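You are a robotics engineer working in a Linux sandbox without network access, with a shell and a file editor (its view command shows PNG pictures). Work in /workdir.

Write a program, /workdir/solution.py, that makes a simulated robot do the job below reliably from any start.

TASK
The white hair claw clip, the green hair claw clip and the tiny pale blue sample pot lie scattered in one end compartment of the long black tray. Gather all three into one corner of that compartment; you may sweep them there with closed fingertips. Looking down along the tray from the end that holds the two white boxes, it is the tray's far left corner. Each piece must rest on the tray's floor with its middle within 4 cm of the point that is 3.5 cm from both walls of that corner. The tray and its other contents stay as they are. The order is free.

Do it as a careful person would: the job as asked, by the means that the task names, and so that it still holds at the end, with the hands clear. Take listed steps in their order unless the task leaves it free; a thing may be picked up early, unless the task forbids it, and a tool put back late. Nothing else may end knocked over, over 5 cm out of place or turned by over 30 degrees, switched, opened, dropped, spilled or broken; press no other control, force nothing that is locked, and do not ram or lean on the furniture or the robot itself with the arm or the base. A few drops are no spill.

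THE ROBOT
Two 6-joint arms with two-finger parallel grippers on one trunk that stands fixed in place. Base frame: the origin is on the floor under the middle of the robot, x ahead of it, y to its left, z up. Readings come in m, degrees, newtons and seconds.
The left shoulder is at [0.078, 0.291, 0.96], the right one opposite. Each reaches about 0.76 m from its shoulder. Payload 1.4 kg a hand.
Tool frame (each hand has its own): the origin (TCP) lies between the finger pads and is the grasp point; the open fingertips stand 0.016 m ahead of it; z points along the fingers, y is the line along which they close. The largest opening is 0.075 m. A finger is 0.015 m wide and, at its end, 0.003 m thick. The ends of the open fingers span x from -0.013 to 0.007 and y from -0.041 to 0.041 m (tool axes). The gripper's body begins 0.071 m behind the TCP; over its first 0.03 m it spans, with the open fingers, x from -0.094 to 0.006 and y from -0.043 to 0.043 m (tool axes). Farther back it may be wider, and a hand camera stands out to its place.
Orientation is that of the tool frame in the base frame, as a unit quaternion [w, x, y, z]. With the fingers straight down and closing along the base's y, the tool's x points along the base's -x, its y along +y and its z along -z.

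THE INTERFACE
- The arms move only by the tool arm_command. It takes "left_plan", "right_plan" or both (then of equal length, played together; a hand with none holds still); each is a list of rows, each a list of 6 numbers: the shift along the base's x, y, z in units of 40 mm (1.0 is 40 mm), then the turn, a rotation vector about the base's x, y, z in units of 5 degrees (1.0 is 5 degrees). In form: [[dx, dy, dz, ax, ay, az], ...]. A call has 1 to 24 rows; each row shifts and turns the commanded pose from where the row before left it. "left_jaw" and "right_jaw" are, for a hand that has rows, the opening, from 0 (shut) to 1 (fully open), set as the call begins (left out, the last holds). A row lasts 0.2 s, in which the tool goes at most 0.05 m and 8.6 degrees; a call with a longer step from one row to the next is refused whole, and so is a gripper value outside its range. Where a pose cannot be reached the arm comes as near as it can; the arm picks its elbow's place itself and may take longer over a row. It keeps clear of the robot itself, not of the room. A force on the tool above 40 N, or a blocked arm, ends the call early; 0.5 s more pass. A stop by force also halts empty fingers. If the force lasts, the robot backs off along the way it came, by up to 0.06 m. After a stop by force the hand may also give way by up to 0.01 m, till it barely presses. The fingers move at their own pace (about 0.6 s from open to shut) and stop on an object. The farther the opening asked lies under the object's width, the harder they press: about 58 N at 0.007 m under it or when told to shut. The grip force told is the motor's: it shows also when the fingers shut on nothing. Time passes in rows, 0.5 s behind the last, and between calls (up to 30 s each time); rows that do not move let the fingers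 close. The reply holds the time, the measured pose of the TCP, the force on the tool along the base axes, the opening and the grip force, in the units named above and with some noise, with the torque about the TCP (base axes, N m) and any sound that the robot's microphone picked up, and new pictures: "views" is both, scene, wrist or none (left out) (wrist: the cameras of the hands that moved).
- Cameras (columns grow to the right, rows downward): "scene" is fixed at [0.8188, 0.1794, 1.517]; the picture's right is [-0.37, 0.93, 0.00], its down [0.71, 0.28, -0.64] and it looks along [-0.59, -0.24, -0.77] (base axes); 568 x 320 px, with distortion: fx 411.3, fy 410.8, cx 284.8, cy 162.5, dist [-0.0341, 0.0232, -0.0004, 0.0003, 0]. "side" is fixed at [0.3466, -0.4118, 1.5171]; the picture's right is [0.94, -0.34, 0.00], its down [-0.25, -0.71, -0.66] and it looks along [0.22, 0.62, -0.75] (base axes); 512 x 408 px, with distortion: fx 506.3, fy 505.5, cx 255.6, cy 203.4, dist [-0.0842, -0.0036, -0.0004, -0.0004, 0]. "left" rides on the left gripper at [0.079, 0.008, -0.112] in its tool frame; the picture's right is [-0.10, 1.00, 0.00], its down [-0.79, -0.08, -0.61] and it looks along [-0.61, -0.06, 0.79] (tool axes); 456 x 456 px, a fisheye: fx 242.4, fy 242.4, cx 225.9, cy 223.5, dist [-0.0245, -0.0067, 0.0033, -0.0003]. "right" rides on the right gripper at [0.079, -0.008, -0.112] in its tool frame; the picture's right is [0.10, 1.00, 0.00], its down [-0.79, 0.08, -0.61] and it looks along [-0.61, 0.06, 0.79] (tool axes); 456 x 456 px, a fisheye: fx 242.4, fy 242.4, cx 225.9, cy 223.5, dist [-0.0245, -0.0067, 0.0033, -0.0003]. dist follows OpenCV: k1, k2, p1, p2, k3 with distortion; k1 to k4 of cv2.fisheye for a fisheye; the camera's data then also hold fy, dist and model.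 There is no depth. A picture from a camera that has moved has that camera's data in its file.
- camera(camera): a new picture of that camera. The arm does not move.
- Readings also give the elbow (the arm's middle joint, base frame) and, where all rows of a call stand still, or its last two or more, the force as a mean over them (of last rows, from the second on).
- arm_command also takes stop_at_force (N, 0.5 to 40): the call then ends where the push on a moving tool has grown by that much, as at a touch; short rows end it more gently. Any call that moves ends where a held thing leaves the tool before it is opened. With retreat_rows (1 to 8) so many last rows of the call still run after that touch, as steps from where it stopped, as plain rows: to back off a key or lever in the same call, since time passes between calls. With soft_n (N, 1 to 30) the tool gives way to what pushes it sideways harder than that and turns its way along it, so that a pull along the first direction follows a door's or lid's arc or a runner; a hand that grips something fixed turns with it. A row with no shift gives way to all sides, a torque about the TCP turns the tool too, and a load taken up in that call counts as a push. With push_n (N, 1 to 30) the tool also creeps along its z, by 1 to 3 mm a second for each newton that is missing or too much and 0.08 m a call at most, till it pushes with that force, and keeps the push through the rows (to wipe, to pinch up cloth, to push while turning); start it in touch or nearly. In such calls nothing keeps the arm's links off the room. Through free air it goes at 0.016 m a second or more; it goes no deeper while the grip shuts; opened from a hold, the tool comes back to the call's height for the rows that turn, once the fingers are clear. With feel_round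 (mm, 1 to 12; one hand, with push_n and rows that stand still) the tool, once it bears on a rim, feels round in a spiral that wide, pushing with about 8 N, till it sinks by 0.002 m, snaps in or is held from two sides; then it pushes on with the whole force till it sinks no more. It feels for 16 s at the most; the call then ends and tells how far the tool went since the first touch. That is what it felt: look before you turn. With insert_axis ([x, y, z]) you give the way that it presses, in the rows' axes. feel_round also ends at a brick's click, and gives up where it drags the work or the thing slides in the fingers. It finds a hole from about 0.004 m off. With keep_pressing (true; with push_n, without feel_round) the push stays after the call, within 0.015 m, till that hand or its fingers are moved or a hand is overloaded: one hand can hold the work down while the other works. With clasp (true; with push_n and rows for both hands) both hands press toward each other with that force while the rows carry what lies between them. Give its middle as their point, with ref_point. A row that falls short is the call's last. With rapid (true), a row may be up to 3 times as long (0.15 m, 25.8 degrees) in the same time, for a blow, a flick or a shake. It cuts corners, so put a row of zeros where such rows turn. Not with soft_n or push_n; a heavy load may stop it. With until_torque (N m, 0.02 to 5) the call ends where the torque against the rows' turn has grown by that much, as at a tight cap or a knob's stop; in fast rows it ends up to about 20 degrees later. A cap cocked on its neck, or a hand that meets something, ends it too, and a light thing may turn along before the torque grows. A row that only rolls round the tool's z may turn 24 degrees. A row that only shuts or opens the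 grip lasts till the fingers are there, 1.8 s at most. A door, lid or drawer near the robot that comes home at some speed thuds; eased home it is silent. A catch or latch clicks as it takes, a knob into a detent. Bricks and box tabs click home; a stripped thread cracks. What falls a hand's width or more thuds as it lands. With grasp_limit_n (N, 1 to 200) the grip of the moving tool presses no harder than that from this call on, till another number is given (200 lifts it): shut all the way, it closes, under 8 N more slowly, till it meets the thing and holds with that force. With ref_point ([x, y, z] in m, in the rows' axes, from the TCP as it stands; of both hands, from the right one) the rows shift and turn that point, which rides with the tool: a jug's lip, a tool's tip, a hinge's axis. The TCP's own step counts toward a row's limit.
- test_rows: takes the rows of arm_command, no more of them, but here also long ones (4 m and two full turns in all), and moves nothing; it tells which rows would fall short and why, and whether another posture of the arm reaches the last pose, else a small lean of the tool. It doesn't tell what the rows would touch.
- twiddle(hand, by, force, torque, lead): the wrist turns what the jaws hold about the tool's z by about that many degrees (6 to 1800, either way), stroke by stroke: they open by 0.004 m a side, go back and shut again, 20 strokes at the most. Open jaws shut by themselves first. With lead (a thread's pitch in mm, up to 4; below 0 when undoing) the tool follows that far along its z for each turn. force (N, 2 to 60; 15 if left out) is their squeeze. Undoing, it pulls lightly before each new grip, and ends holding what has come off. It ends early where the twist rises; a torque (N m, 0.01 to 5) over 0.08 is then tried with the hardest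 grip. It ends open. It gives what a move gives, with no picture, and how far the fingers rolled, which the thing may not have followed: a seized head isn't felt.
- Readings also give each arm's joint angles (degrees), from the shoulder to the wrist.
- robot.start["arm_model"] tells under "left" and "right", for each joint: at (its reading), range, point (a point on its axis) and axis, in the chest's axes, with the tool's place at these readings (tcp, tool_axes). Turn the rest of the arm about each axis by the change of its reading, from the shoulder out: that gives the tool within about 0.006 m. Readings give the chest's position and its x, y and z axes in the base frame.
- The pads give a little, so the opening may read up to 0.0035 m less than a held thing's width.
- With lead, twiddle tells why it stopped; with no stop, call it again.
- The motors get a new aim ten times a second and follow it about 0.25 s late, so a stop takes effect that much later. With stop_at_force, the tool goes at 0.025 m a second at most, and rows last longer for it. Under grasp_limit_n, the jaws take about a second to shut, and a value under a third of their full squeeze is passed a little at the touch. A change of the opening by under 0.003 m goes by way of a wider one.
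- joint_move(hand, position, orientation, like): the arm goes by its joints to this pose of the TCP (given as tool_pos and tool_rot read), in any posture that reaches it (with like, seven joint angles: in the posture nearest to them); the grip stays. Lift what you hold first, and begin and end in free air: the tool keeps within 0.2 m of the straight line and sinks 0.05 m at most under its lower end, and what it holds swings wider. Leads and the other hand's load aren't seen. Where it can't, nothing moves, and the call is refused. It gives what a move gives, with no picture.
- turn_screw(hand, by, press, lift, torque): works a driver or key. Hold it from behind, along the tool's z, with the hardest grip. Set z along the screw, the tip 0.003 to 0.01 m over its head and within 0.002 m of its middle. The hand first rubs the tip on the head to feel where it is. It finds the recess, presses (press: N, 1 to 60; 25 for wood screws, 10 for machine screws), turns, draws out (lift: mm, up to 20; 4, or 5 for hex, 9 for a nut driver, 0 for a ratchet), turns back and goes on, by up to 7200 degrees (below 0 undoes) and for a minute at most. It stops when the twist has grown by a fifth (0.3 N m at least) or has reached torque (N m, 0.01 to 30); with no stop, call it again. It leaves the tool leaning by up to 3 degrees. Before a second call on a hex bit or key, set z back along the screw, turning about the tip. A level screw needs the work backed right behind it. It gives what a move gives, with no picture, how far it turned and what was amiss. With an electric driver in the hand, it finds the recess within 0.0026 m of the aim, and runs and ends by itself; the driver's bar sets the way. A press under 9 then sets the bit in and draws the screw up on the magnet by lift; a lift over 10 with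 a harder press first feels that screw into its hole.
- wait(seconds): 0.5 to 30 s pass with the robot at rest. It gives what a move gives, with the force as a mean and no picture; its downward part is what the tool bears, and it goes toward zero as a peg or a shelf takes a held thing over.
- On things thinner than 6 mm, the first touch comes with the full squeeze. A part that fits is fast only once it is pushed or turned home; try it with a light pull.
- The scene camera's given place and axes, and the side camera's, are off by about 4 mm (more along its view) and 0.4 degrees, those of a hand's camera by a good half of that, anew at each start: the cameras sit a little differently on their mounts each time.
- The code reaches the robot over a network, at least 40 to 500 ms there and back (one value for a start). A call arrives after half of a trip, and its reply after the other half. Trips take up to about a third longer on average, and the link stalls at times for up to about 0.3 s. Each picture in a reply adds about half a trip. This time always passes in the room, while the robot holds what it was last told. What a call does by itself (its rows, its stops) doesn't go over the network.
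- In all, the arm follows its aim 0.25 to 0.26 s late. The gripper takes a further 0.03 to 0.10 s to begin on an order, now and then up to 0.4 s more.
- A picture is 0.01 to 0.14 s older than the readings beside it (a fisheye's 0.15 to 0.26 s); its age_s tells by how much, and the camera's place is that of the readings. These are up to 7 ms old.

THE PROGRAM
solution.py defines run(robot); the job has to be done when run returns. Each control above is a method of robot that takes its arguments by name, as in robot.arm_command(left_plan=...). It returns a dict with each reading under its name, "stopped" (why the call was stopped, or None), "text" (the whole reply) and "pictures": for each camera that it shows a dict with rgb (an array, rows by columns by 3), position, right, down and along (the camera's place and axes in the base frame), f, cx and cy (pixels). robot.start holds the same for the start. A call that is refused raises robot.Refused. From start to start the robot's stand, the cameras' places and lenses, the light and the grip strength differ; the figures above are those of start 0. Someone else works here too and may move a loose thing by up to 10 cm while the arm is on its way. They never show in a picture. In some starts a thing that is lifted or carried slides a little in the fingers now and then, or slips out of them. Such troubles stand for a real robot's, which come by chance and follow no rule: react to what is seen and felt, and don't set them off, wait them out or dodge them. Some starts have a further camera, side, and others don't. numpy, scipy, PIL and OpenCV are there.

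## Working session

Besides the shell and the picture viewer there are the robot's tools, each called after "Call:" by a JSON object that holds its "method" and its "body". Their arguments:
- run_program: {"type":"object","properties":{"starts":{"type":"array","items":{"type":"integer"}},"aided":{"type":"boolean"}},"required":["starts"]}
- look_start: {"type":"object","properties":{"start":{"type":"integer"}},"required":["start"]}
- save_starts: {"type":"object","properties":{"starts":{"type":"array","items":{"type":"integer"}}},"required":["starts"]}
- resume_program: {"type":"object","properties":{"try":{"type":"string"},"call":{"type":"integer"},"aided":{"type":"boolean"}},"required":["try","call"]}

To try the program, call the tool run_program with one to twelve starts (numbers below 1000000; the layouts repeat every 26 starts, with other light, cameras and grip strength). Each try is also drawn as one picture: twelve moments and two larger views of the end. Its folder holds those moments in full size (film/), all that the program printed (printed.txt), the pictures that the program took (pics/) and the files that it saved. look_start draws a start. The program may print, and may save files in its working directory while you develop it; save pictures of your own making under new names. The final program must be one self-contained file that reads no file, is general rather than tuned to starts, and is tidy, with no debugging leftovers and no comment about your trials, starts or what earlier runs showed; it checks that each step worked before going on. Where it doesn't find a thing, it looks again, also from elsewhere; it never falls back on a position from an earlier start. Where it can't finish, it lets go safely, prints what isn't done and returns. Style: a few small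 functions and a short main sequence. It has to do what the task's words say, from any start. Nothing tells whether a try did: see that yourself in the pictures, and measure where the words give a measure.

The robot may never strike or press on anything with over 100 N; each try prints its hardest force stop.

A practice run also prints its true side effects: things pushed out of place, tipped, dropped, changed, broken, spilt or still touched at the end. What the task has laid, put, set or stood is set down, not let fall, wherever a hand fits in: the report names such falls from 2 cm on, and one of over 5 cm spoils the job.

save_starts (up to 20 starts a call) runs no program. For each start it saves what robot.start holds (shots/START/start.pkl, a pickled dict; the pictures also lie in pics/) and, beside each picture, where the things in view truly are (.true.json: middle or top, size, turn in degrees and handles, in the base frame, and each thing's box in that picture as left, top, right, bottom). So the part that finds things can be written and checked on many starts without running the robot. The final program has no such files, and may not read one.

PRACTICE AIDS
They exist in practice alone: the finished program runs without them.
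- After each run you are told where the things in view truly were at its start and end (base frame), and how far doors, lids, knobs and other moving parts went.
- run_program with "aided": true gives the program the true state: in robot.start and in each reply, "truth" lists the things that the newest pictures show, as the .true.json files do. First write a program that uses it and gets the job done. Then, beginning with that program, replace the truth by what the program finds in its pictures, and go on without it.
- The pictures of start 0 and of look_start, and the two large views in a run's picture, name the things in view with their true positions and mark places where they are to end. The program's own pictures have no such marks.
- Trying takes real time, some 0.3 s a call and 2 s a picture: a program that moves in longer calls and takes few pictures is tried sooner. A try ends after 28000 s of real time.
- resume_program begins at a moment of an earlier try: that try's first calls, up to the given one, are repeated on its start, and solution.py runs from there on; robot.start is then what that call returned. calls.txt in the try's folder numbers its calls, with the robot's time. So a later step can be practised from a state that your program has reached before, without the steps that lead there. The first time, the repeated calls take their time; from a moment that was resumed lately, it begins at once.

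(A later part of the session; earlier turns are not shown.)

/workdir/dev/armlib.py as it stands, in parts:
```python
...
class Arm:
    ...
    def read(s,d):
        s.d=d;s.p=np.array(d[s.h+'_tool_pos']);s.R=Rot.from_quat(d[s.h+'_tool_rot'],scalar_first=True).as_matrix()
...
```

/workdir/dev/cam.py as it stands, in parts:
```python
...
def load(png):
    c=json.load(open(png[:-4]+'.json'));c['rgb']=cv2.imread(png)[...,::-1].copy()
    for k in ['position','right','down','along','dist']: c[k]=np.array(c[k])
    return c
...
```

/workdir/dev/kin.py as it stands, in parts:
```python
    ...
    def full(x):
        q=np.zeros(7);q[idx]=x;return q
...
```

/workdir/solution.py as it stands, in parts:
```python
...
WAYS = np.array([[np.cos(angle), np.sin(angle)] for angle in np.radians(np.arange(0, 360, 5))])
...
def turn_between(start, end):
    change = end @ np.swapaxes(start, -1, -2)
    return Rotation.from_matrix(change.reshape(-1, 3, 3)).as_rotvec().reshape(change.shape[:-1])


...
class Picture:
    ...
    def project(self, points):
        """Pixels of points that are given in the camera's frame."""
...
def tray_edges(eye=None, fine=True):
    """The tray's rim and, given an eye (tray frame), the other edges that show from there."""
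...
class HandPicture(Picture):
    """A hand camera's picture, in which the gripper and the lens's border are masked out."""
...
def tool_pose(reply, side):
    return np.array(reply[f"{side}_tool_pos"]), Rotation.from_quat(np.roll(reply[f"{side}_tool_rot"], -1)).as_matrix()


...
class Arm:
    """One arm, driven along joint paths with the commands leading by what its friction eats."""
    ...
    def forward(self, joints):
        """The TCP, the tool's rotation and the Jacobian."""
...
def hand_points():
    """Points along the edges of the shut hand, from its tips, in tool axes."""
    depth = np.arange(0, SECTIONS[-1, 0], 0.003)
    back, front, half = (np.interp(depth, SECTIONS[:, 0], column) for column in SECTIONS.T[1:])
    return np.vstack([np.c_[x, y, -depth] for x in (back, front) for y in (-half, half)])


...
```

```bash
cd /workdir && head -56 runs/005_start1/printed.txt | sed -e 's/err \[[^]]*\]//' -e 's/  */ /g' -e 's#/-90/0##g'; echo; head -38 runs/005_start0/printed.txt | sed -e 's/err \[[^]]*\]//' -e 's/  */ /g' -e 's#/-90/0##g'
```

```text
first [ 8.2 -198.1 87.3] miss [ 4.8 2.9 -1.1] F [-5.9, -0.5, -1.5] P[0,-89,11] W[-47,-99,12] G[-41,-145,13] T[0,0,23]
view [ 18.5 -196.5 90.2] miss [-3.8 -0.2 -3.4] F [4.9, 1.6, -0.5] P[0,-89,11] W[-47,-99,12] G[-41,-145,13] T[0,0,23]
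[('green', 69), ('white', 85), ('pot', 60)]
STROKE green 19 0.0 -0.016 0.0715 z [ 1.9 1.2 -9.7] x [ 0.2 -9.9 -1.2] 1.1
hover [ -50.3 -147.2 75. ] miss [2. 0.8 2.3] F [4.6, 2.2, 0.3] P[0,-89,11] W[-47,-99,12] G[-41,-145,13] T[0,0,23]
 [ -50.3 -147.2 45. ] miss [-0. -1. -0.1] F [0.6, -0.4, 1.9] P[0,-89,11] W[-47,-99,12] G[-41,-145,13] T[0,0,23]
 [ -50.3 -147.2 31.7] miss [-0.6 -0.4 -1.8] F [1.0, 0.3, 0.5] P[0,-89,11] W[-47,-99,12] G[-41,-145,13] T[0,0,23]
 [ -49.3 -147.2 18.3] miss [0.2 0.6 1.1] F [0.7, -0.1, 1.2] P[0,-89,11] W[-47,-99,12] G[-41,-145,13] T[0,0,23]
 [ -41.5 -147.2 5. ] miss [1.1 2.8 5.7] F [-3.4, -0.1, 2.0] P[0,-89,11] W[-47,-99,12] G[-34,-144,13]/-85/0 T[0,0,23]
 [ -28.4 -147.2 5. ] miss [-1.3 -0.8 -2. ] F [-4.2, -2.2, 0.9] P[0,-89,11] W[-47,-99,12] G[-23,-144,13]/-89/0 T[0,0,23]
 [ -15.2 -147.2 5. ] miss [-0. 0.2 -1.5] F [-5.2, -2.4, 0.5] P[0,-89,11] W[-47,-99,12] G[-9,-144,13]/-89/0 T[0,0,23]
 [ -2.1 -147.2 5. ] miss [-0.4 -0. -0.2] F [-5.9, -1.6, -0.5] P[0,-89,11] W[-47,-99,12] G[4,-144,13]/-89/0 T[0,0,23]
 [ 11. -147.2 5. ] miss [-0.6 -1. -0.4] F [-5.4, -1.9, -0.3] P[0,-89,11] W[-47,-99,12] G[17,-144,13]/-89/0 T[0,0,23]
 [ 24.1 -147.2 5. ] miss [-0.1 0.6 0.4] F [-6.1, -1.9, 0.6] P[0,-89,11] W[-47,-99,12] G[31,-143,13] T[0,0,23]
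 [ 37.2 -147.2 5. ] miss [ 0.3 -0.6 -0.3] F [-5.7, -2.2, -0.5] P[0,-89,11] W[-47,-99,12] G[44,-144,13]/-89/0 T[0,0,23]
up [ 33.6 -147.9 20. ] miss [-2.2 -3.1 -2.7] F [9.1, 3.9, -1.2] P[0,-89,11] W[-47,-99,12] G[44,-144,13]/-89/0 T[0,0,23]
up [ 33.6 -147.9 75. ] miss [1. 0.1 0.1] F [-2.5, -1.4, -4.5] P[0,-89,11] W[-47,-99,12] G[44,-144,13]/-89/0 T[0,0,23]
view [-59.5 -67.3 89. ] miss [-3.7 -1.7 -2.4] F [1.8, 1.3, -0.7] P[0,-89,11] W[-47,-99,12] G[44,-144,13]/-89/0 T[0,0,23]
[('green', 17), ('white', 85), ('pot', 60)]
STROKE pot 27 -65.0 -0.0176 0.053 z [ 2.3 3.1 -9.2] x [-8.8 -3.4 -3.4] 0.7
hover [ -8.7 -72.2 75. ] miss [1.1 0.3 0.1] F [-9.2, -3.8, -2.8] P[0,-89,11] W[-47,-99,12] G[44,-144,13]/-89/0 T[0,0,23]
 [ -8.7 -72.2 35. ] miss [ 0.2 -0.4 1.6] F [-1.0, -0.3, 1.6] P[0,-89,11] W[-47,-99,12] G[44,-144,13]/-89/0 T[0,0,23]
 [ -8.7 -72.2 25. ] miss [0.3 0.1 0.6] F [0.1, -0.2, 1.3] P[0,-89,11] W[-47,-99,12] G[44,-144,13]/-89/0 T[0,0,23]
 [ -8.7 -72.2 15. ] miss [ 0.6 0.3 -0.3] F [-0.1, 0.5, 1.6] P[0,-89,11] W[-47,-99,12] G[44,-144,13]/-89/0 T[0,0,23]
 [ -8.7 -72.2 5. ] miss [0.4 0.2 0.6] F [0.6, 0.1, 1.5] P[0,-89,11] W[-47,-99,12] G[44,-144,13]/-89/0 T[0,0,23]
 [ -3.7 -82.8 5. ] miss [-1.6 5.2 -1. ] F [3.2, 2.9, -0.9] P[3,-93,11] W[-47,-99,12] G[45,-144,13]/-89/0 T[0,0,23]
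 [ 1.3 -93.5 5. ] miss [3.7 0.8 3.2] F [1.9, 2.0, -1.4] P[11,-107,11]/-91/0 W[-47,-99,12] G[45,-144,13]/-89/0 T[0,0,23]
 [ 6.2 -104.2 5. ] miss [-1.4 -0.1 -1. ] F [1.0, 2.8, 0.3] P[15,-119,11]/-88/0 W[-47,-99,12] G[45,-144,13]/-89/0 T[0,0,23]
 [ 11.2 -114.8 5. ] miss [ 0.3 -1.5 -0.2] F [-3.2, -0.3, -0.6] P[21,-131,11]/-88/0 W[-47,-99,12] G[45,-144,13]/-89/0 T[0,0,23]
 [ 16.2 -125.5 5. ] miss [ 0.5 -0.2 0.9] F [-6.4, -1.5, 1.7] P[26,-140,11]/-88/0 W[-47,-99,12] G[45,-144,13]/-89/0 T[0,0,23]
 [ 21.2 -136.2 5. ] miss [ 1. -0.1 1.5] F [-5.9, -0.6, 0.4] P[31,-150,11]/-88/0 W[-47,-99,12] G[46,-145,13]/-86/0 T[0,0,23]
up [ 20.5 -132.6 20. ] miss [ 1.5 -2.8 -0.5] F [-0.7, 0.0, -1.4] P[31,-150,11]/-88/0 W[-47,-99,12] G[46,-145,13]/-86/0 T[0,0,23]
up [ 20.5 -132.6 75. ] miss [-0.1 -1.5 -1.8] F [0.6, -0.1, -1.4] P[31,-150,11]/-88/0 W[-47,-99,12] G[46,-145,13]/-86/0 T[0,0,23]
view [-33.3 -47.4 89. ] miss [-3. 4.7 -1.3] F [-5.4, -4.9, -2.1] P[31,-150,11]/-88/0 W[-47,-99,12] G[46,-145,13]/-86/0 T[0,0,23]
[('green', 19), ('white', 84), ('pot', 11)]
STROKE white 63 -60.0 -0.0245 0.0413 z [-0.4 3.1 -9.5] x [-8.8 -4.7 -1.1] 0.5
hover [-56.6 -77.9 75. ] miss [ 0.3 -2.9 -3.3] F [-0.5, -0.5, -0.7] P[31,-150,11]/-88/0 W[-47,-99,12] G[46,-145,13]/-86/0 T[0,0,23]
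 [-56.6 -77.9 45. ] miss [ 1.5 -1.5 0.4] F [1.6, 0.9, 0.0] P[31,-150,11]/-88/0 W[-47,-99,12] G[46,-145,13]/-86/0 T[0,0,23]
 [-56.6 -77.9 31.7] miss [-0.1 -0.7 -0.9] F [-9.1, -4.5, 0.7] P[31,-150,11]/-88/0 W[-47,-99,12] G[46,-145,13]/-86/0 T[0,0,23]
 [-54.9 -80.8 18.3] miss [-2. 0.9 -1.2] F [-0.3, -0.1, 2.0] P[31,-150,11]/-88/0 W[-47,-99,12] G[46,-145,13]/-86/0 T[0,0,23]
 [-52.6 -84.8 5. ] miss [-2.9 2.4 2.3] F [-1.0, 0.4, 2.3] P[31,-150,11]/-88/0 W[-46,-100,12]/-91/0 G[46,-145,13]/-86/0 T[0,0,23]
 [-46.8 -94.8 5. ] miss [2.8 4.5 2.5] F [0.0, 0.3, 2.2] P[31,-150,11]/-88/0 W[-38,-108,12]/-98/0 G[46,-145,13]/-86/0 T[0,0,23]
 [ -41. -104.8 5. ] miss [-1. 0.6 0.8] F [3.7, 2.9, 3.4] P[31,-150,11]/-88/0 W[-35,-122,12]/-103/0 G[46,-145,13]/-86/0 T[0,0,23]
 [ -35.3 -114.8 5. ] miss [-0. -2.4 1.8] F [-5.3, -2.2, 0.9] P[31,-150,11]/-88/0 W[-29,-135,12]/-104/0 G[46,-145,13]/-86/0 T[0,0,23]
 [ -29.5 -124.8 5. ] miss [-0.4 1.2 3.1] F [-6.4, -1.2, 1.3] P[31,-150,11]/-88/0 W[-24,-141,12]/-105/0 G[46,-145,13]/-86/0 T[0,0,23]
 [ -23.7 -134.9 5. ] miss [-0.1 0.9 2.3] F [-3.5, 0.2, 0.5] P[31,-150,11]/-88/0 W[-19,-152,12]/-108/0 G[46,-145,13]/-86/0 T[0,-1,23]
up [ -25.9 -130.5 20. ] miss [ 1.3 -2.9 -2.2] F [0.9, -0.1, -2.5] P[31,-150,11]/-88/0 W[-18,-152,12]/-108/0 G[46,-145,13]/-86/0 T[0,-1,23]
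up [ -25.9 -130.5 75. ] miss [0.1 0.4 0.1] F [-7.6, -3.1, -3.0] P[31,-150,11]/-88/0 W[-18,-152,12]/-108/0 G[46,-145,13]/-86/0 T[0,-1,23]
view [-59.5 -67.3 89. ] miss [1.7 2.7 5.9] F [4.6, 4.4, 0.4] P[31,-150,11]/-88/0 W[-18,-152,12]/-108/0 G[46,-145,13]/-86/0 T[0,-1,23]
[('green', 19), ('white', 49), ('pot', 11)]
STROKE white 28 10.0 -0.0246 0.0034 z [ 1.2 -1. -9.9] x [ 1.6 -9.8 1.2] 0.2
hover [ -36.5 -161.8 75. ] miss [1.9 1. 2.4] F [4.3, 3.8, 0.8] P[31,-150,11]/-88/0 W[-18,-152,12]/-108/0 G[46,-145,13]/-86/0 T[0,-1,23]
 [ -36.5 -161.8 45. ] miss [ 0.6 -2.4 -3.4] F [-0.8, 0.6, 1.4] P[31,-150,11]/-88/0 W[-18,-152,12]/-108/0 G[46,-145,13]/-86/0 T[0,-1,23]
 [ -36.5 -161.8 31.7] miss [-0.1 -2.6 -0.6] F [1.2, -0.4, 1.3] P[31,-150,11]/-88/0 W[-18,-152,12]/-108/0 G[46,-145,13]/-86/0 T[0,-1,23]
 [ -36.5 -161.8 18.3] miss [ 1.2 -1.1 0.9] F [-0.7, 0.1, 1.3] P[31,-150,11]/-88/0 W[-18,-152,12]/-108/0 G[46,-145,13]/-86/0 T[0,-1,23]
 [ -36.4 -161.8 5. ] miss [ 0.9 -0.6 -0.4] F [-2.8, -2.6, 1.7] P[31,-150,11]/-88/0 W[-18,-152,12]/-108/0 G[46,-145,13]/-86/0 T[0,-1,23]

first [ 7.6 -38.7 87.6] miss [-0.3 1.4 4.4] F [-3.8, 1.0, -0.3] P[0,-89,11] W[-47,-99,12] G[-41,-145,13] T[0,0,23]
view [ 8.3 -39.3 85.3] miss [ 0.3 1. -0.2] F [4.1, -1.2, 1.7] P[0,-89,11] W[-47,-99,12] G[-41,-145,13] T[0,0,23]
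[('green', 69), ('white', 85), ('pot', 60)]
STROKE green 19 -5.0 -0.0167 0.0701 z [ 1.5 -3.6 -9.2] x [ 1.5 9.3 -3.4] 1.0
hover [ -50.7 -142.9 75. ] miss [ 2.4 2.5 -1.6] F [8.7, -5.2, 0.5] P[0,-89,11] W[-47,-99,12] G[-41,-145,13] T[0,0,23]
 [ -50.7 -142.9 45. ] miss [0.5 0.1 0.2] F [-1.8, 1.4, 1.2] P[0,-89,11] W[-47,-99,12] G[-41,-145,13] T[0,0,23]
 [ -50.7 -142.9 31.7] miss [0.1 0.1 1.9] F [0.3, -0.1, 3.1] P[0,-89,11] W[-47,-99,12] G[-41,-145,13] T[0,0,23]
 [ -49.1 -143.1 18.3] miss [-0.5 -0.7 0.8] F [-0.8, -0.9, 2.6] P[0,-89,11] W[-47,-99,12] G[-41,-145,13] T[0,0,23]
 [ -42.2 -143.7 5. ] miss [-0.1 -1.7 0.2] F [-3.2, 2.6, 1.3] P[0,-89,11] W[-47,-99,12] G[-37,-145,13]/-97/0 T[0,0,23]
 [ -29.2 -144.8 5. ] miss [-11.5 -0.1 -0.9] F [-7.9, 1.7, 2.0] P[1,-89,11] W[-46,-99,12] G[-34,-145,13]/-98/0 T[0,0,23]
blocked
up [ -44.7 -144.5 20. ] miss [ 1.2 1.9 -0.3] F [4.6, -3.4, -1.7] P[1,-89,11] W[-46,-99,12] G[-34,-145,13]/-99/0 T[0,0,23]
up [ -44.7 -144.5 75. ] miss [ 1.9 -1.2 2.4] F [1.0, 0.0, -2.8] P[1,-89,11] W[-46,-99,12] G[-34,-145,13]/-99/0 T[0,0,23]
view [ -72.6 -150.7 85.3] miss [-0.1 -1.3 -2.2] F [-4.6, 3.5, -1.7] P[1,-89,11] W[-46,-99,12] G[-34,-145,13]/-99/0 T[0,0,23]
[('green', 62), ('white', 84), ('pot', 60)]
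STROKE green 15 0.0 -0.0196 0.0611 z [ 1.8 -3.5 -9.2] x [ 0.7 9.4 -3.4] 0.8
hover [ -46.8 -145.3 75. ] miss [-0.3 2. -0.9] F [5.2, -3.9, 0.3] P[1,-89,11] W[-46,-99,12] G[-34,-145,13]/-99/0 T[0,0,23]
 [ -46.8 -145.3 45. ] miss [1.7 1.8 2.1] F [-0.7, 0.1, 2.3] P[1,-89,11] W[-46,-99,12] G[-34,-145,13]/-99/0 T[0,0,23]
 [ -46.8 -145.3 31.7] miss [-0.8 0.9 -0.2] F [0.1, 1.0, 1.3] P[1,-89,11] W[-46,-99,12] G[-34,-145,13]/-99/0 T[0,0,23]
 [ -46.8 -145.3 18.3] miss [ 0.7 -0.3 -0.1] F [0.6, 0.0, 2.3] P[1,-89,11] W[-46,-99,12] G[-34,-145,13]/-99/0 T[0,0,23]
 [ -39.6 -145.3 5. ] miss [-0.1 -0.8 -0.1] F [0.7, -1.7, 0.8] P[1,-89,11] W[-46,-99,12] G[-33,-145,13]/-97/0 T[0,0,23]
 [ -27.3 -145.3 5. ] miss [-3.5 -1.7 -0.7] F [-5.3, 3.2, 1.3] P[1,-89,11] W[-46,-99,12] G[-23,-146,13]/-92/0 T[1,0,23]
 [ -15.1 -145.3 5. ] miss [ 1.6 0.4 -1. ] F [-4.9, 2.1, 0.5] P[1,-89,11] W[-45,-99,12] G[-6,-146,13]/-93/0 T[1,0,23]
 [ -2.8 -145.3 5. ] miss [-0.2 -0. -0.3] F [-5.3, 2.8, 1.0] P[1,-89,11] W[-45,-99,12] G[5,-146,13]/-93/0 T[1,0,23]
 [ 9.4 -145.3 5. ] miss [0.1 1.1 0.1] F [-5.6, 3.3, 0.5] P[1,-89,11] W[-45,-99,12] G[17,-146,13]/-94/0 T[1,0,23]
 [ 21.7 -145.3 5. ] miss [ 0.1 -0.7 -0.3] F [-5.6, 3.0, 0.3] P[1,-89,11] W[-45,-99,12] G[30,-147,13]/-92/0 T[1,0,23]
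 [ 34. -145.3 5. ] miss [-0.2 -0.5 0.5] F [-6.7, 2.2, 0.3] P[1,-89,11] W[-45,-99,12] G[42,-147,13]/-94/0 T[1,0,23]
up [ 29.7 -145.8 20. ] miss [ 0.2 2.3 -1.8] F [5.9, -2.4, 0.1] P[1,-89,11] W[-45,-99,12] G[42,-147,13]/-94/0 T[1,0,23]
up [ 29.7 -145.8 75. ] miss [-1.6 0. -1.3] F [0.0, 0.5, -2.4] P[1,-89,11] W[-45,-99,12] G[42,-147,13]/-94/0 T[1,0,23]
view [ -52.6 -177.5 85.1] miss [ 1. -2.5 3.1] F [-5.9, 4.9, -4.2] P[1,-89,11] W[-45,-99,12] G[42,-147,13]/-94/0 T[1,0,23]
[('green', 17), ('white', 83), ('pot', 60)]
STROKE pot 43 -30.0 -0.0175 0.045 z [ 2.3 0.1 -9.7] x [4.8 8.7 1.2] 0.9
hover [-11.4 -77.6 75. ] miss [-3.1 -0.8 1.8] F [-3.1, 2.1, -1.7] P[1,-89,11] W[-45,-99,12] G[42,-147,13]/-94/0 T[1,0,23]
 [-11.4 -77.6 35. ] miss [1.4 0.7 2.8] F [0.5, -0.2, 1.7] P[1,-89,11] W[-45,-99,12] G[42,-147,13]/-94/0 T[1,0,23]
 [-11.4 -77.6 25. ] miss [ 0.8 2.5 -1.5] F [-0.2, 0.5, 1.2] P[1,-89,11] W[-45,-99,12] G[42,-147,13]/-94/0 T[1,0,23]
 [-11.4 -77.6 15. ] miss [ 0.6 -0.5 0.5] F [-0.3, 0.3, 1.1] P[1,-89,11] W[-45,-99,12] G[42,-147,13]/-94/0 T[1,0,23]
 [ -7.7 -79.7 5. ] miss [ 0.6 -0.5 1.6] F [-3.9, 2.8, 0.9] P[3,-90,11]/-91/0 W[-45,-99,12] G[42,-147,13]/-94/0 T[1,0,23]
 [ 2.4 -85.5 5. ] miss [ 2. -2.7 1.4] F [-4.5, 2.6, -0.1] P[15,-97,11]/-92/0 W[-45,-99,12] G[42,-147,13]/-94/0 T[1,0,23]
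```

View /workdir/runs/005_start1/film.png

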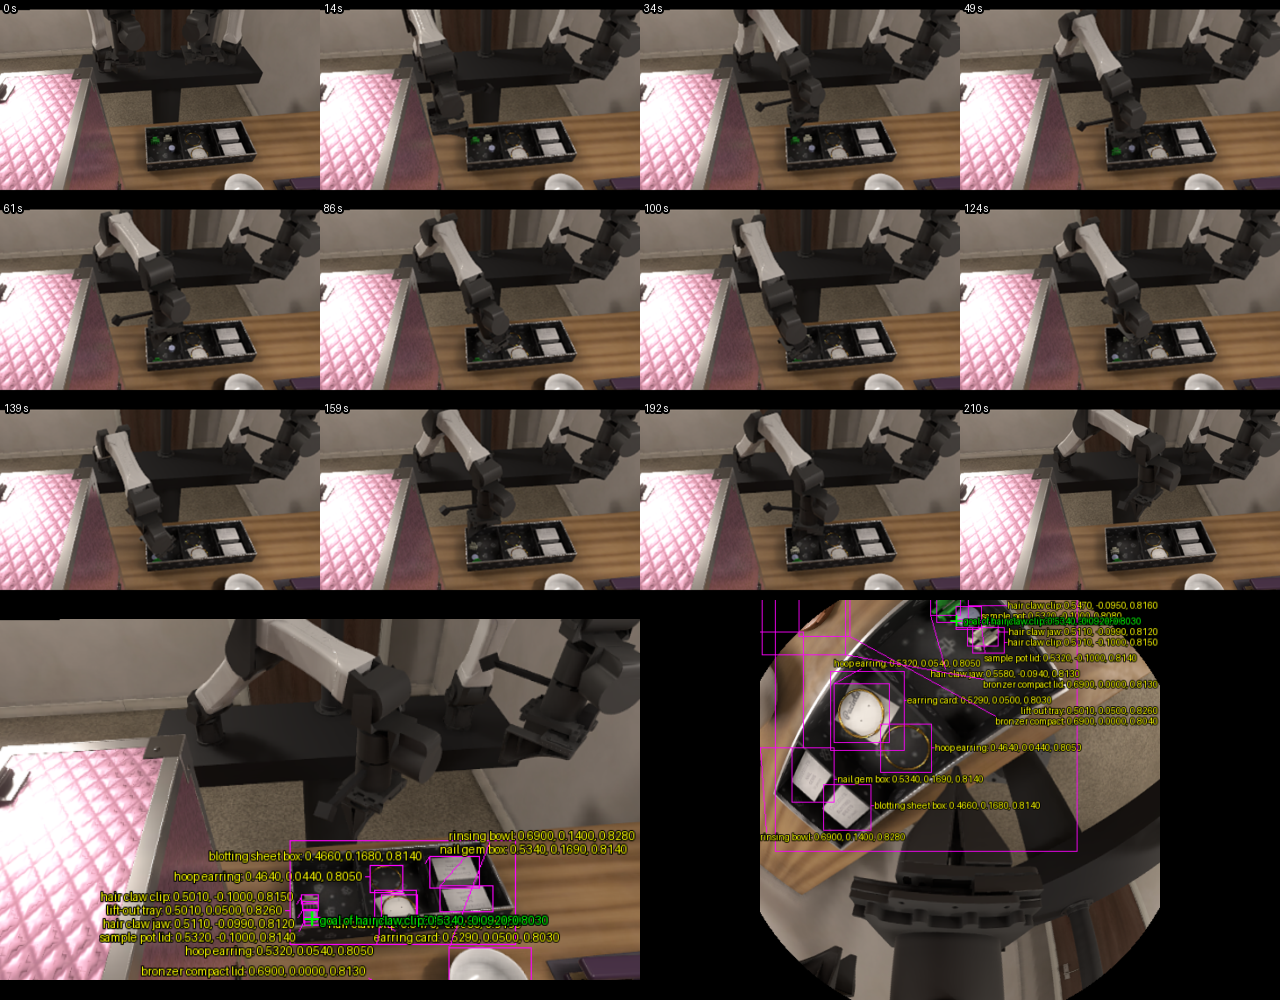

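```bash
cd /workdir && cat > dev/t9.py <<'E'
import pickle,numpy as np,cv2,sys
W=420;H=260
M=np.full((H*len(sys.argv[1:]),W*4,3),255,np.uint8)
for r,run in enumerate(sys.argv[1:]):
    L=pickle.load(open(f'runs/{run}/log.pkl','rb'))
    q=np.degrees([l['q'] for l in L]);a=np.degrees([l['aim'] for l in L])
    for c,j in enumerate([0,1,2,3]):
        o=np.array([c*W+W//2,r*H+H//2])
        for y in(-1,0,1): cv2.line(M,(o[0]-200,o[1]-y*60),(o[0]+200,o[1]-y*60),(200,200,200))
        for x in(-10,-1,0,1,10): X=int(np.arcsinh(x/0.2)*30);cv2.line(M,(o[0]+X,o[1]-120),(o[0]+X,o[1]+120),(200,200,200))
        for k in range(1,len(q)):
            cv2.circle(M,(int(o[0]+np.arcsinh((q[k,j]-q[k-1,j])/0.2)*30),int(o[1]-60*(a[k,j]-q[k,j]))),3,{'':(0,0,0),'up':(0,160,0)}.get(L[k]['tag'],(0,0,255)),-1)
cv2.imwrite('/tmp/m.png',M)
np.set_printoptions(precision=2,suppress=True,linewidth=200)
for k in list(range(3,10))+list(range(19,28)): print(k,(q[k]-q[k-1]),a[k]-q[k],(L[k]['tip']-L[k]['want'])*1000,(L[k]['err']-L[k-1]['err'])[:3]*1000)
E
python3 dev/t9.py 005_start0 005_start1
```

```text
3 [ 0.61  0.83  6.86 -8.03  1.35 -0.49] [ 0.19  0.42  0.56 -0.62  0.28 -0.28] [-0.04 -1.03 -0.13] [ 0.64 -0.37  1.64]
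4 [ 0.27  0.56  2.82 -3.94  0.38  0.16] [ 0.27  0.47  0.21 -0.31  0.51  0.34] [-0.59 -0.42 -1.84] [ 0.17  0.01 -0.07]
5 [ 0.05  1.09  0.91 -2.4   0.18  0.36] [ 0.22  0.48  0.47 -0.44  0.49  0.08] [0.2  0.56 1.12] [-0.2  -0.14  0.41]
6 [-0.49  2.14 -1.23 -1.45  0.22 -0.59] [-0.29  1.08 -0.48 -0.47  0.35 -0.37] [1.1  2.83 5.71] [-1.28  1.77  0.32]
7 [-1.13  2.91 -3.39  1.39 -0.34 -0.86] [-0.31  1.   -1.05  0.73 -0.2  -0.36] [-1.33 -0.78 -2.01] [ 0.41 -0.21 -0.57]
8 [-0.81  2.61 -4.85  2.24 -0.06 -0.81] [-0.38  0.74 -0.72  0.52 -0.47 -0.32] [-0.02  0.17 -1.45] [ 0.    0.47 -0.54]
9 [-1.02  2.48 -4.9   2.64 -0.75 -0.87] [-0.39  0.73 -0.58  0.27 -0.51 -0.55] [-0.45 -0.05 -0.25] [ 0.01  0.18 -0.39]
19 [ 0.01  0.7   1.31 -2.08  0.15 -0.01] [ 0.02  0.89  0.13 -0.12 -0.02 -0.31] [ 0.6   0.28 -0.31] [-0.26  0.31  0.14]
20 [-0.07  1.06  0.08 -0.65 -0.03  0.03] [-0.09  0.53  1.08 -1.07 -0.19  0.07] [0.37 0.2  0.57] [-0.22  0.47 -0.17]
21 [-1.24 -0.28  1.02 -1.11 -1.09 -1.05] [-0.37 -0.64  0.35  0.09  0.36 -0.51] [-1.59  5.16 -0.95] [-1.34  1.57 -0.22]
22 [-1.82 -0.03 -1.02  1.05  0.11 -1.7 ] [-0.24 -0.7  -0.18  0.12  0.07 -0.35] [3.7  0.84 3.16] [ 0.18 -0.06 -0.09]
23 [-1.22 -0.1   1.13 -0.06 -0.46 -1.23] [-0.34 -0.69  0.15  0.24  0.02 -0.43] [-1.39 -0.1  -1.  ] [ 0.16 -0.15  0.51]
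24 [-1.5   0.16 -0.5   0.49 -0.2  -1.37] [-0.23  0.66 -0.54  0.18 -0.19 -0.38] [ 0.29 -1.55 -0.16] [ 0.07 -0.06  0.14]
25 [-1.17 -0.05 -0.08  0.06 -0.31 -1.11] [-0.38  1.05 -1.09  0.71 -0.52 -0.53] [ 0.46 -0.15  0.89] [ 0.26 -0.19  0.23]
26 [-1.48  0.67 -1.36  1.2  -0.72 -1.31] [-0.34  0.98 -0.69  0.45 -0.54 -0.57] [ 1.02 -0.08  1.47] [ 0.   -0.04  0.07]
27 [ 0.29 -0.78 -1.71  2.49 -0.15  0.31] [ 0.12 -0.8  -0.54  0.35 -0.45  0.04] [ 1.5  -2.77 -0.55] [ 0.85 -2.2  -0.62]
```

View /tmp/m.png

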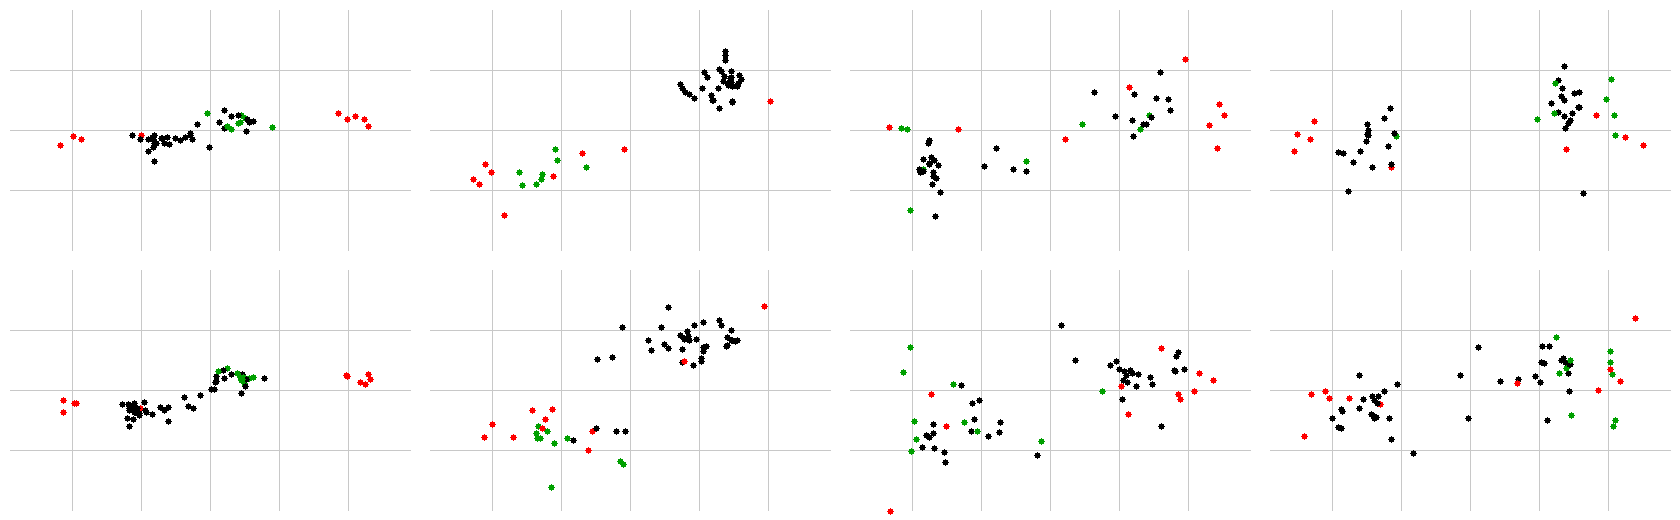

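```bash
cd /workdir && cat > dev/t10.py <<'E'
exec(open('solution.py').read())
np.set_printoptions(precision=2,suppress=True,linewidth=200)
for s in(0,1):
    class R: start=pickle.load(open(f'shots/{s}/start.pkl','rb'))
    L=pickle.load(open(f'runs/005_start{s}/log.pkl','rb'));h=L[0]['side'];A=Arm(R,h);D=[];Mt=[]
    for l in L:
        q=np.radians(np.delete(l['d'][h+'_joint angles'],2));p,r,_=A.forward(q);P,Rr=tool_pose(l['d'],h);hp=HandPicture(l['d'],h)
        D.append(np.r_[(P-p)*1000,np.degrees(turn_between(r,Rr))@r,np.degrees(l['q']-q)]);Mt.append(np.r_[hp.mount[1]*1000,np.degrees(turn_between(HandPicture(L[0]['d'],h).mount[0],hp.mount[0]))])
    print(np.mean(D,0),np.std(D,0),np.std(Mt,0))
    q=np.array([np.delete(l['d'][h+'_joint angles'],2) for l in L]);a=np.degrees([l['aim'] for l in L])
    for k in list(range(3,14))+list(range(19,28)): print(k,(q[k]-q[k-1]),a[k]-q[k],round(L[k]['d']['t']-L[k-1]['d']['t'],1))
print(L[20]['d']['text'][:900])
E
python3 dev/t10.py
```

```text
[-0.12  0.11  0.19  0.    0.    0.   -0.   -0.05  0.04  0.01 -0.   -0.01] [0.24 0.27 0.33 0.07 0.05 0.06 0.04 0.07 0.11 0.1  0.05 0.05] [0.23 0.24 0.2  0.04 0.05 0.04]
3 [ 0.4  2.1  3.3 -4.6  0.  -0.6] [ 0.13  0.27  0.66 -0.61  0.09 -0.19] 3.1
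4 [ 0.   0.6  1.9 -2.8  0.1  0.5] [ 0.18  0.6   0.5  -0.46  0.12  0.07] 2.1
5 [-0.1  1.2  1.5 -2.9  0.   0. ] [-0.05  0.96 -0.1   0.12  0.02 -0.62] 2.5
6 [-0.5  2.5 -1.  -1.3 -0.2 -0.8] [-0.12  1.08 -0.47  0.3  -0.21 -0.48] 2.2
7 [-0.6  2.4 -4.4  4.3 -1.  -0.8] [-0.51  1.23 -0.68 -1.05  0.42 -0.56] 2.3
8 [ 0.8 -3.6  2.7 -1.   1.4  1.3] [ 0.03 -1.01  0.41 -0.24  0.15  0.07] 2.7
9 [ 0.2 -4.  -6.6  9.3  0.1  0. ] [ 0.14 -0.77 -0.63  0.56  0.14  0.17] 2.3
10 [  7.3  10.6 -20.7  31.9  10.5 -48.7] [ 0.32  0.46 -0.02 -0.09  0.64 -0.2 ] 5.7
11 [ -7.3 -10.   20.1 -31.   -9.2  54.2] [-0.16 -0.79  0.14 -0.11 -0.06  0.33] 6.4
12 [ 0.3  1.5  4.  -5.7  0.4 -0.3] [ 0.17  0.5   0.95 -1.06  0.29 -0.32] 3.2
13 [ 0.2  0.5  3.  -3.9 -0.3  0. ] [ 0.28  0.78  0.19 -0.33  0.4   0.31] 2.3
19 [-1.   2.3 -4.4  2.2 -0.6 -1.1] [-0.2   1.22 -1.34  0.99 -0.25 -0.37] 2.2
20 [-0.8  3.6 -6.7  3.6 -0.5 -0.5] [-0.15  0.74 -0.5   0.46 -0.18 -0.54] 2.4
21 [-0.6  2.7 -5.1  2.3 -0.1 -0.8] [-0.24  0.71 -0.47  0.34  0.09 -0.39] 2.1
22 [ 0.2 -1.8  0.1  1.8  0.   0.4] [ 0.28 -0.82  0.24  0.23  0.44  0.23] 2.2
23 [  0.3  -1.1 -10.4  11.2   0.1   0. ] [ 0.23 -0.61 -1.21  0.86  0.42  0.  ] 2.2
24 [ 12.7  -1.4  -1.9  18.   11.  -33.1] [ 0.15 -0.75 -0.06 -0.08  0.29 -0.35] 4.0
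25 [ -9.5 -12.2  26.6 -18.1   7.3   6.6] [-0.18 -0.67 -0.28  0.18  0.43  0.15] 5.2
26 [-0.2  2.2  5.4 -8.   0.4 -0.5] [-0.1   0.78  0.45 -0.47  0.54 -0.23] 3.5
27 [ 0.3  0.6  2.5 -3.2  0.3  0.1] [ 0.18  0.62  0.18 -0.24  0.54  0.18] 2.4
[-0.09  0.23  0.16  0.02  0.01 -0.    0.03 -0.   -0.03  0.03  0.02  0.03] [0.22 0.27 0.3  0.06 0.06 0.06 0.03 0.07 0.12 0.11 0.05 0.06] [0.39 0.2  0.22 0.05 0.05 0.04]
3 [ 0.6  0.8  6.9 -8.1  1.3 -0.4] [ 0.2   0.47  0.45 -0.55  0.36 -0.25] 3.2
4 [ 0.3  0.7  2.6 -3.9  0.5  0.2] [ 0.24  0.37  0.31 -0.29  0.47  0.32] 2.5
5 [ 0.   0.9  1.1 -2.5  0.1  0.4] [ 0.24  0.58  0.38 -0.31  0.53  0.03] 2.3
6 [-0.5  2.2 -1.2 -1.4  0.3 -0.7] [-0.26  1.11 -0.6  -0.39  0.31 -0.32] 2.6
7 [-1.1  3.  -3.5  1.5 -0.4 -0.9] [-0.31  0.94 -1.06  0.69 -0.18 -0.27] 2.4
8 [-0.8  2.6 -4.9  2.3  0.  -0.8] [-0.39  0.69 -0.69  0.42 -0.52 -0.23] 2.6
9 [-1.1  2.4 -4.8  2.5 -0.9 -0.8] [-0.32  0.76 -0.65  0.32 -0.4  -0.53] 2.3
10 [-0.8  2.7 -4.7  2.2 -0.1 -1.2] [-0.33  0.8  -0.98  0.44 -0.62 -0.42] 2.5
11 [-0.7  2.9 -5.6  2.3 -0.4 -0.4] [-0.34  0.83 -0.82  0.48 -0.49 -0.59] 2.6
12 [-0.8  3.4 -6.1  2.9 -0.1 -0.9] [-0.22  0.73 -0.76  0.39 -0.43 -0.49] 2.5
13 [ 0.3 -2.1  0.5  2.   0.1  0.3] [ 0.18 -0.78  0.03  0.19  0.37 -0.01] 2.4
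19 [ 0.   0.7  1.1 -1.9  0.   0. ] [ 0.07  0.87  0.26 -0.22  0.09 -0.31] 2.1
20 [-0.1  1.   0.4 -1.   0.   0. ] [ 0.    0.56  0.89 -0.82 -0.11  0.1 ] 2.1
21 [-1.2 -0.3  0.9 -0.9 -1.1 -1.1] [-0.32 -0.58  0.27  0.13  0.45 -0.44] 2.3
22 [-1.8  0.  -1.1  1.1  0.2 -1.6] [-0.2  -0.67 -0.17  0.11  0.07 -0.38] 2.8
23 [-1.3 -0.1  1.2 -0.1 -0.5 -1.3] [-0.23 -0.66  0.09  0.26  0.07 -0.39] 2.2
24 [-1.4  0.1 -0.4  0.3 -0.2 -1.4] [-0.22  0.75 -0.7   0.39 -0.14 -0.3 ] 2.5
25 [-1.2  0.1 -0.2  0.2 -0.3 -1.1] [-0.34  0.99 -1.14  0.78 -0.48 -0.47] 2.1
26 [-1.5  0.7 -1.5  1.3 -0.6 -1.3] [-0.28  0.89 -0.6   0.42 -0.61 -0.51] 2.1
27 [ 0.3 -0.8 -1.8  2.6 -0.3  0.3] [ 0.17 -0.87 -0.36  0.22 -0.37  0.11] 2.5
t: 83.2
left_tool_pos: [0.3559, 0.2708, 1.0086]
left_tool_rot: [-0.001, -0.357, 0.934, -0.005]
left_contact_force: [0.3, 0.4, 0.0]
left_moment: [-0.02, -0.04, 0.01]
left_opening: 0.0751
left_grasp_force: 0.0
left_joint angles: [-0.3, 12.7, 0.0, 84.1, 83.2, 89.4, 41.6]
left_elbow: [0.1381, 0.2999, 1.218]
right_tool_pos: [0.4887, -0.0289, 0.8224]
right_tool_rot: [0.131, -0.195, 0.961, 0.145]
right_contact_force: [0.6, 0.1, 1.5]
right_moment: [-0.04, 0.05, 0.0]
right_opening: 0.0
right_grasp_force: 40.2
right_joint angles: [27.9, 50.9, 0.0, 68.4, 41.1, 78.4, 7.0]
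right_elbow: [0.2591, -0.1948, 1.1269]
right joints allow a turn about the tool's z of: [110.0, -130.0]
chest position: [0.0001, -0.0002, 0.9599]
chest axes: [[1.0, 0.0, 0.0], [0.0, 1.0, 0.0], [0.0, 0.0, 1.0]]
```

```bash
cd /workdir && cat > dev/show.py <<'E'
import sys
exec(open('solution.py').read())
import pickle
def draw(l,s=2):
    P=HandPicture(l['d'],l['side']);R,t=l['cam']
    im=cv2.resize((255*(P.rgb[...,::-1]/255.)**.6).astype(np.uint8),None,fx=s,fy=s,interpolation=cv2.INTER_CUBIC)
    def pts(X,c):
        for u in P.project(np.array(X)@R.T+t): cv2.circle(im,tuple(np.rint((u+.5)*s-.5).astype(int)),1,c,-1)
    pts(tray_edges(-t@R)[:,0],(0,255,0))
    for th in l['d'].get('truth',[]):
        if th['name']=='sample pot lid': pts(th['centre']-l['T']+np.c_[0.011*WAYS[::4],0.0035+0*WAYS[::4,0]],(0,0,255))
        if 'hair claw' in th['name']: pts([th['centre']-l['T']],(0,0,255))
    H=hand_points();pts(H[H[:,2]>-0.07]@l['rot'].T+l['tip'],(255,255,0))
    return im
if __name__=='__main__':
    L=pickle.load(open(f'runs/{sys.argv[1]}/log.pkl','rb'))
    I=[draw(L[int(k)])[150:600,200:700] for k in sys.argv[2:]]
    I+=[0*I[0]]*(-len(I)%3)
    cv2.imwrite('/tmp/m.png',np.vstack([np.hstack(I[i:i+3]) for i in range(0,len(I),3)]))
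E
python3 dev/show.py 005_start1 5 9 20 23 25 38
```

```text
(no output)
```

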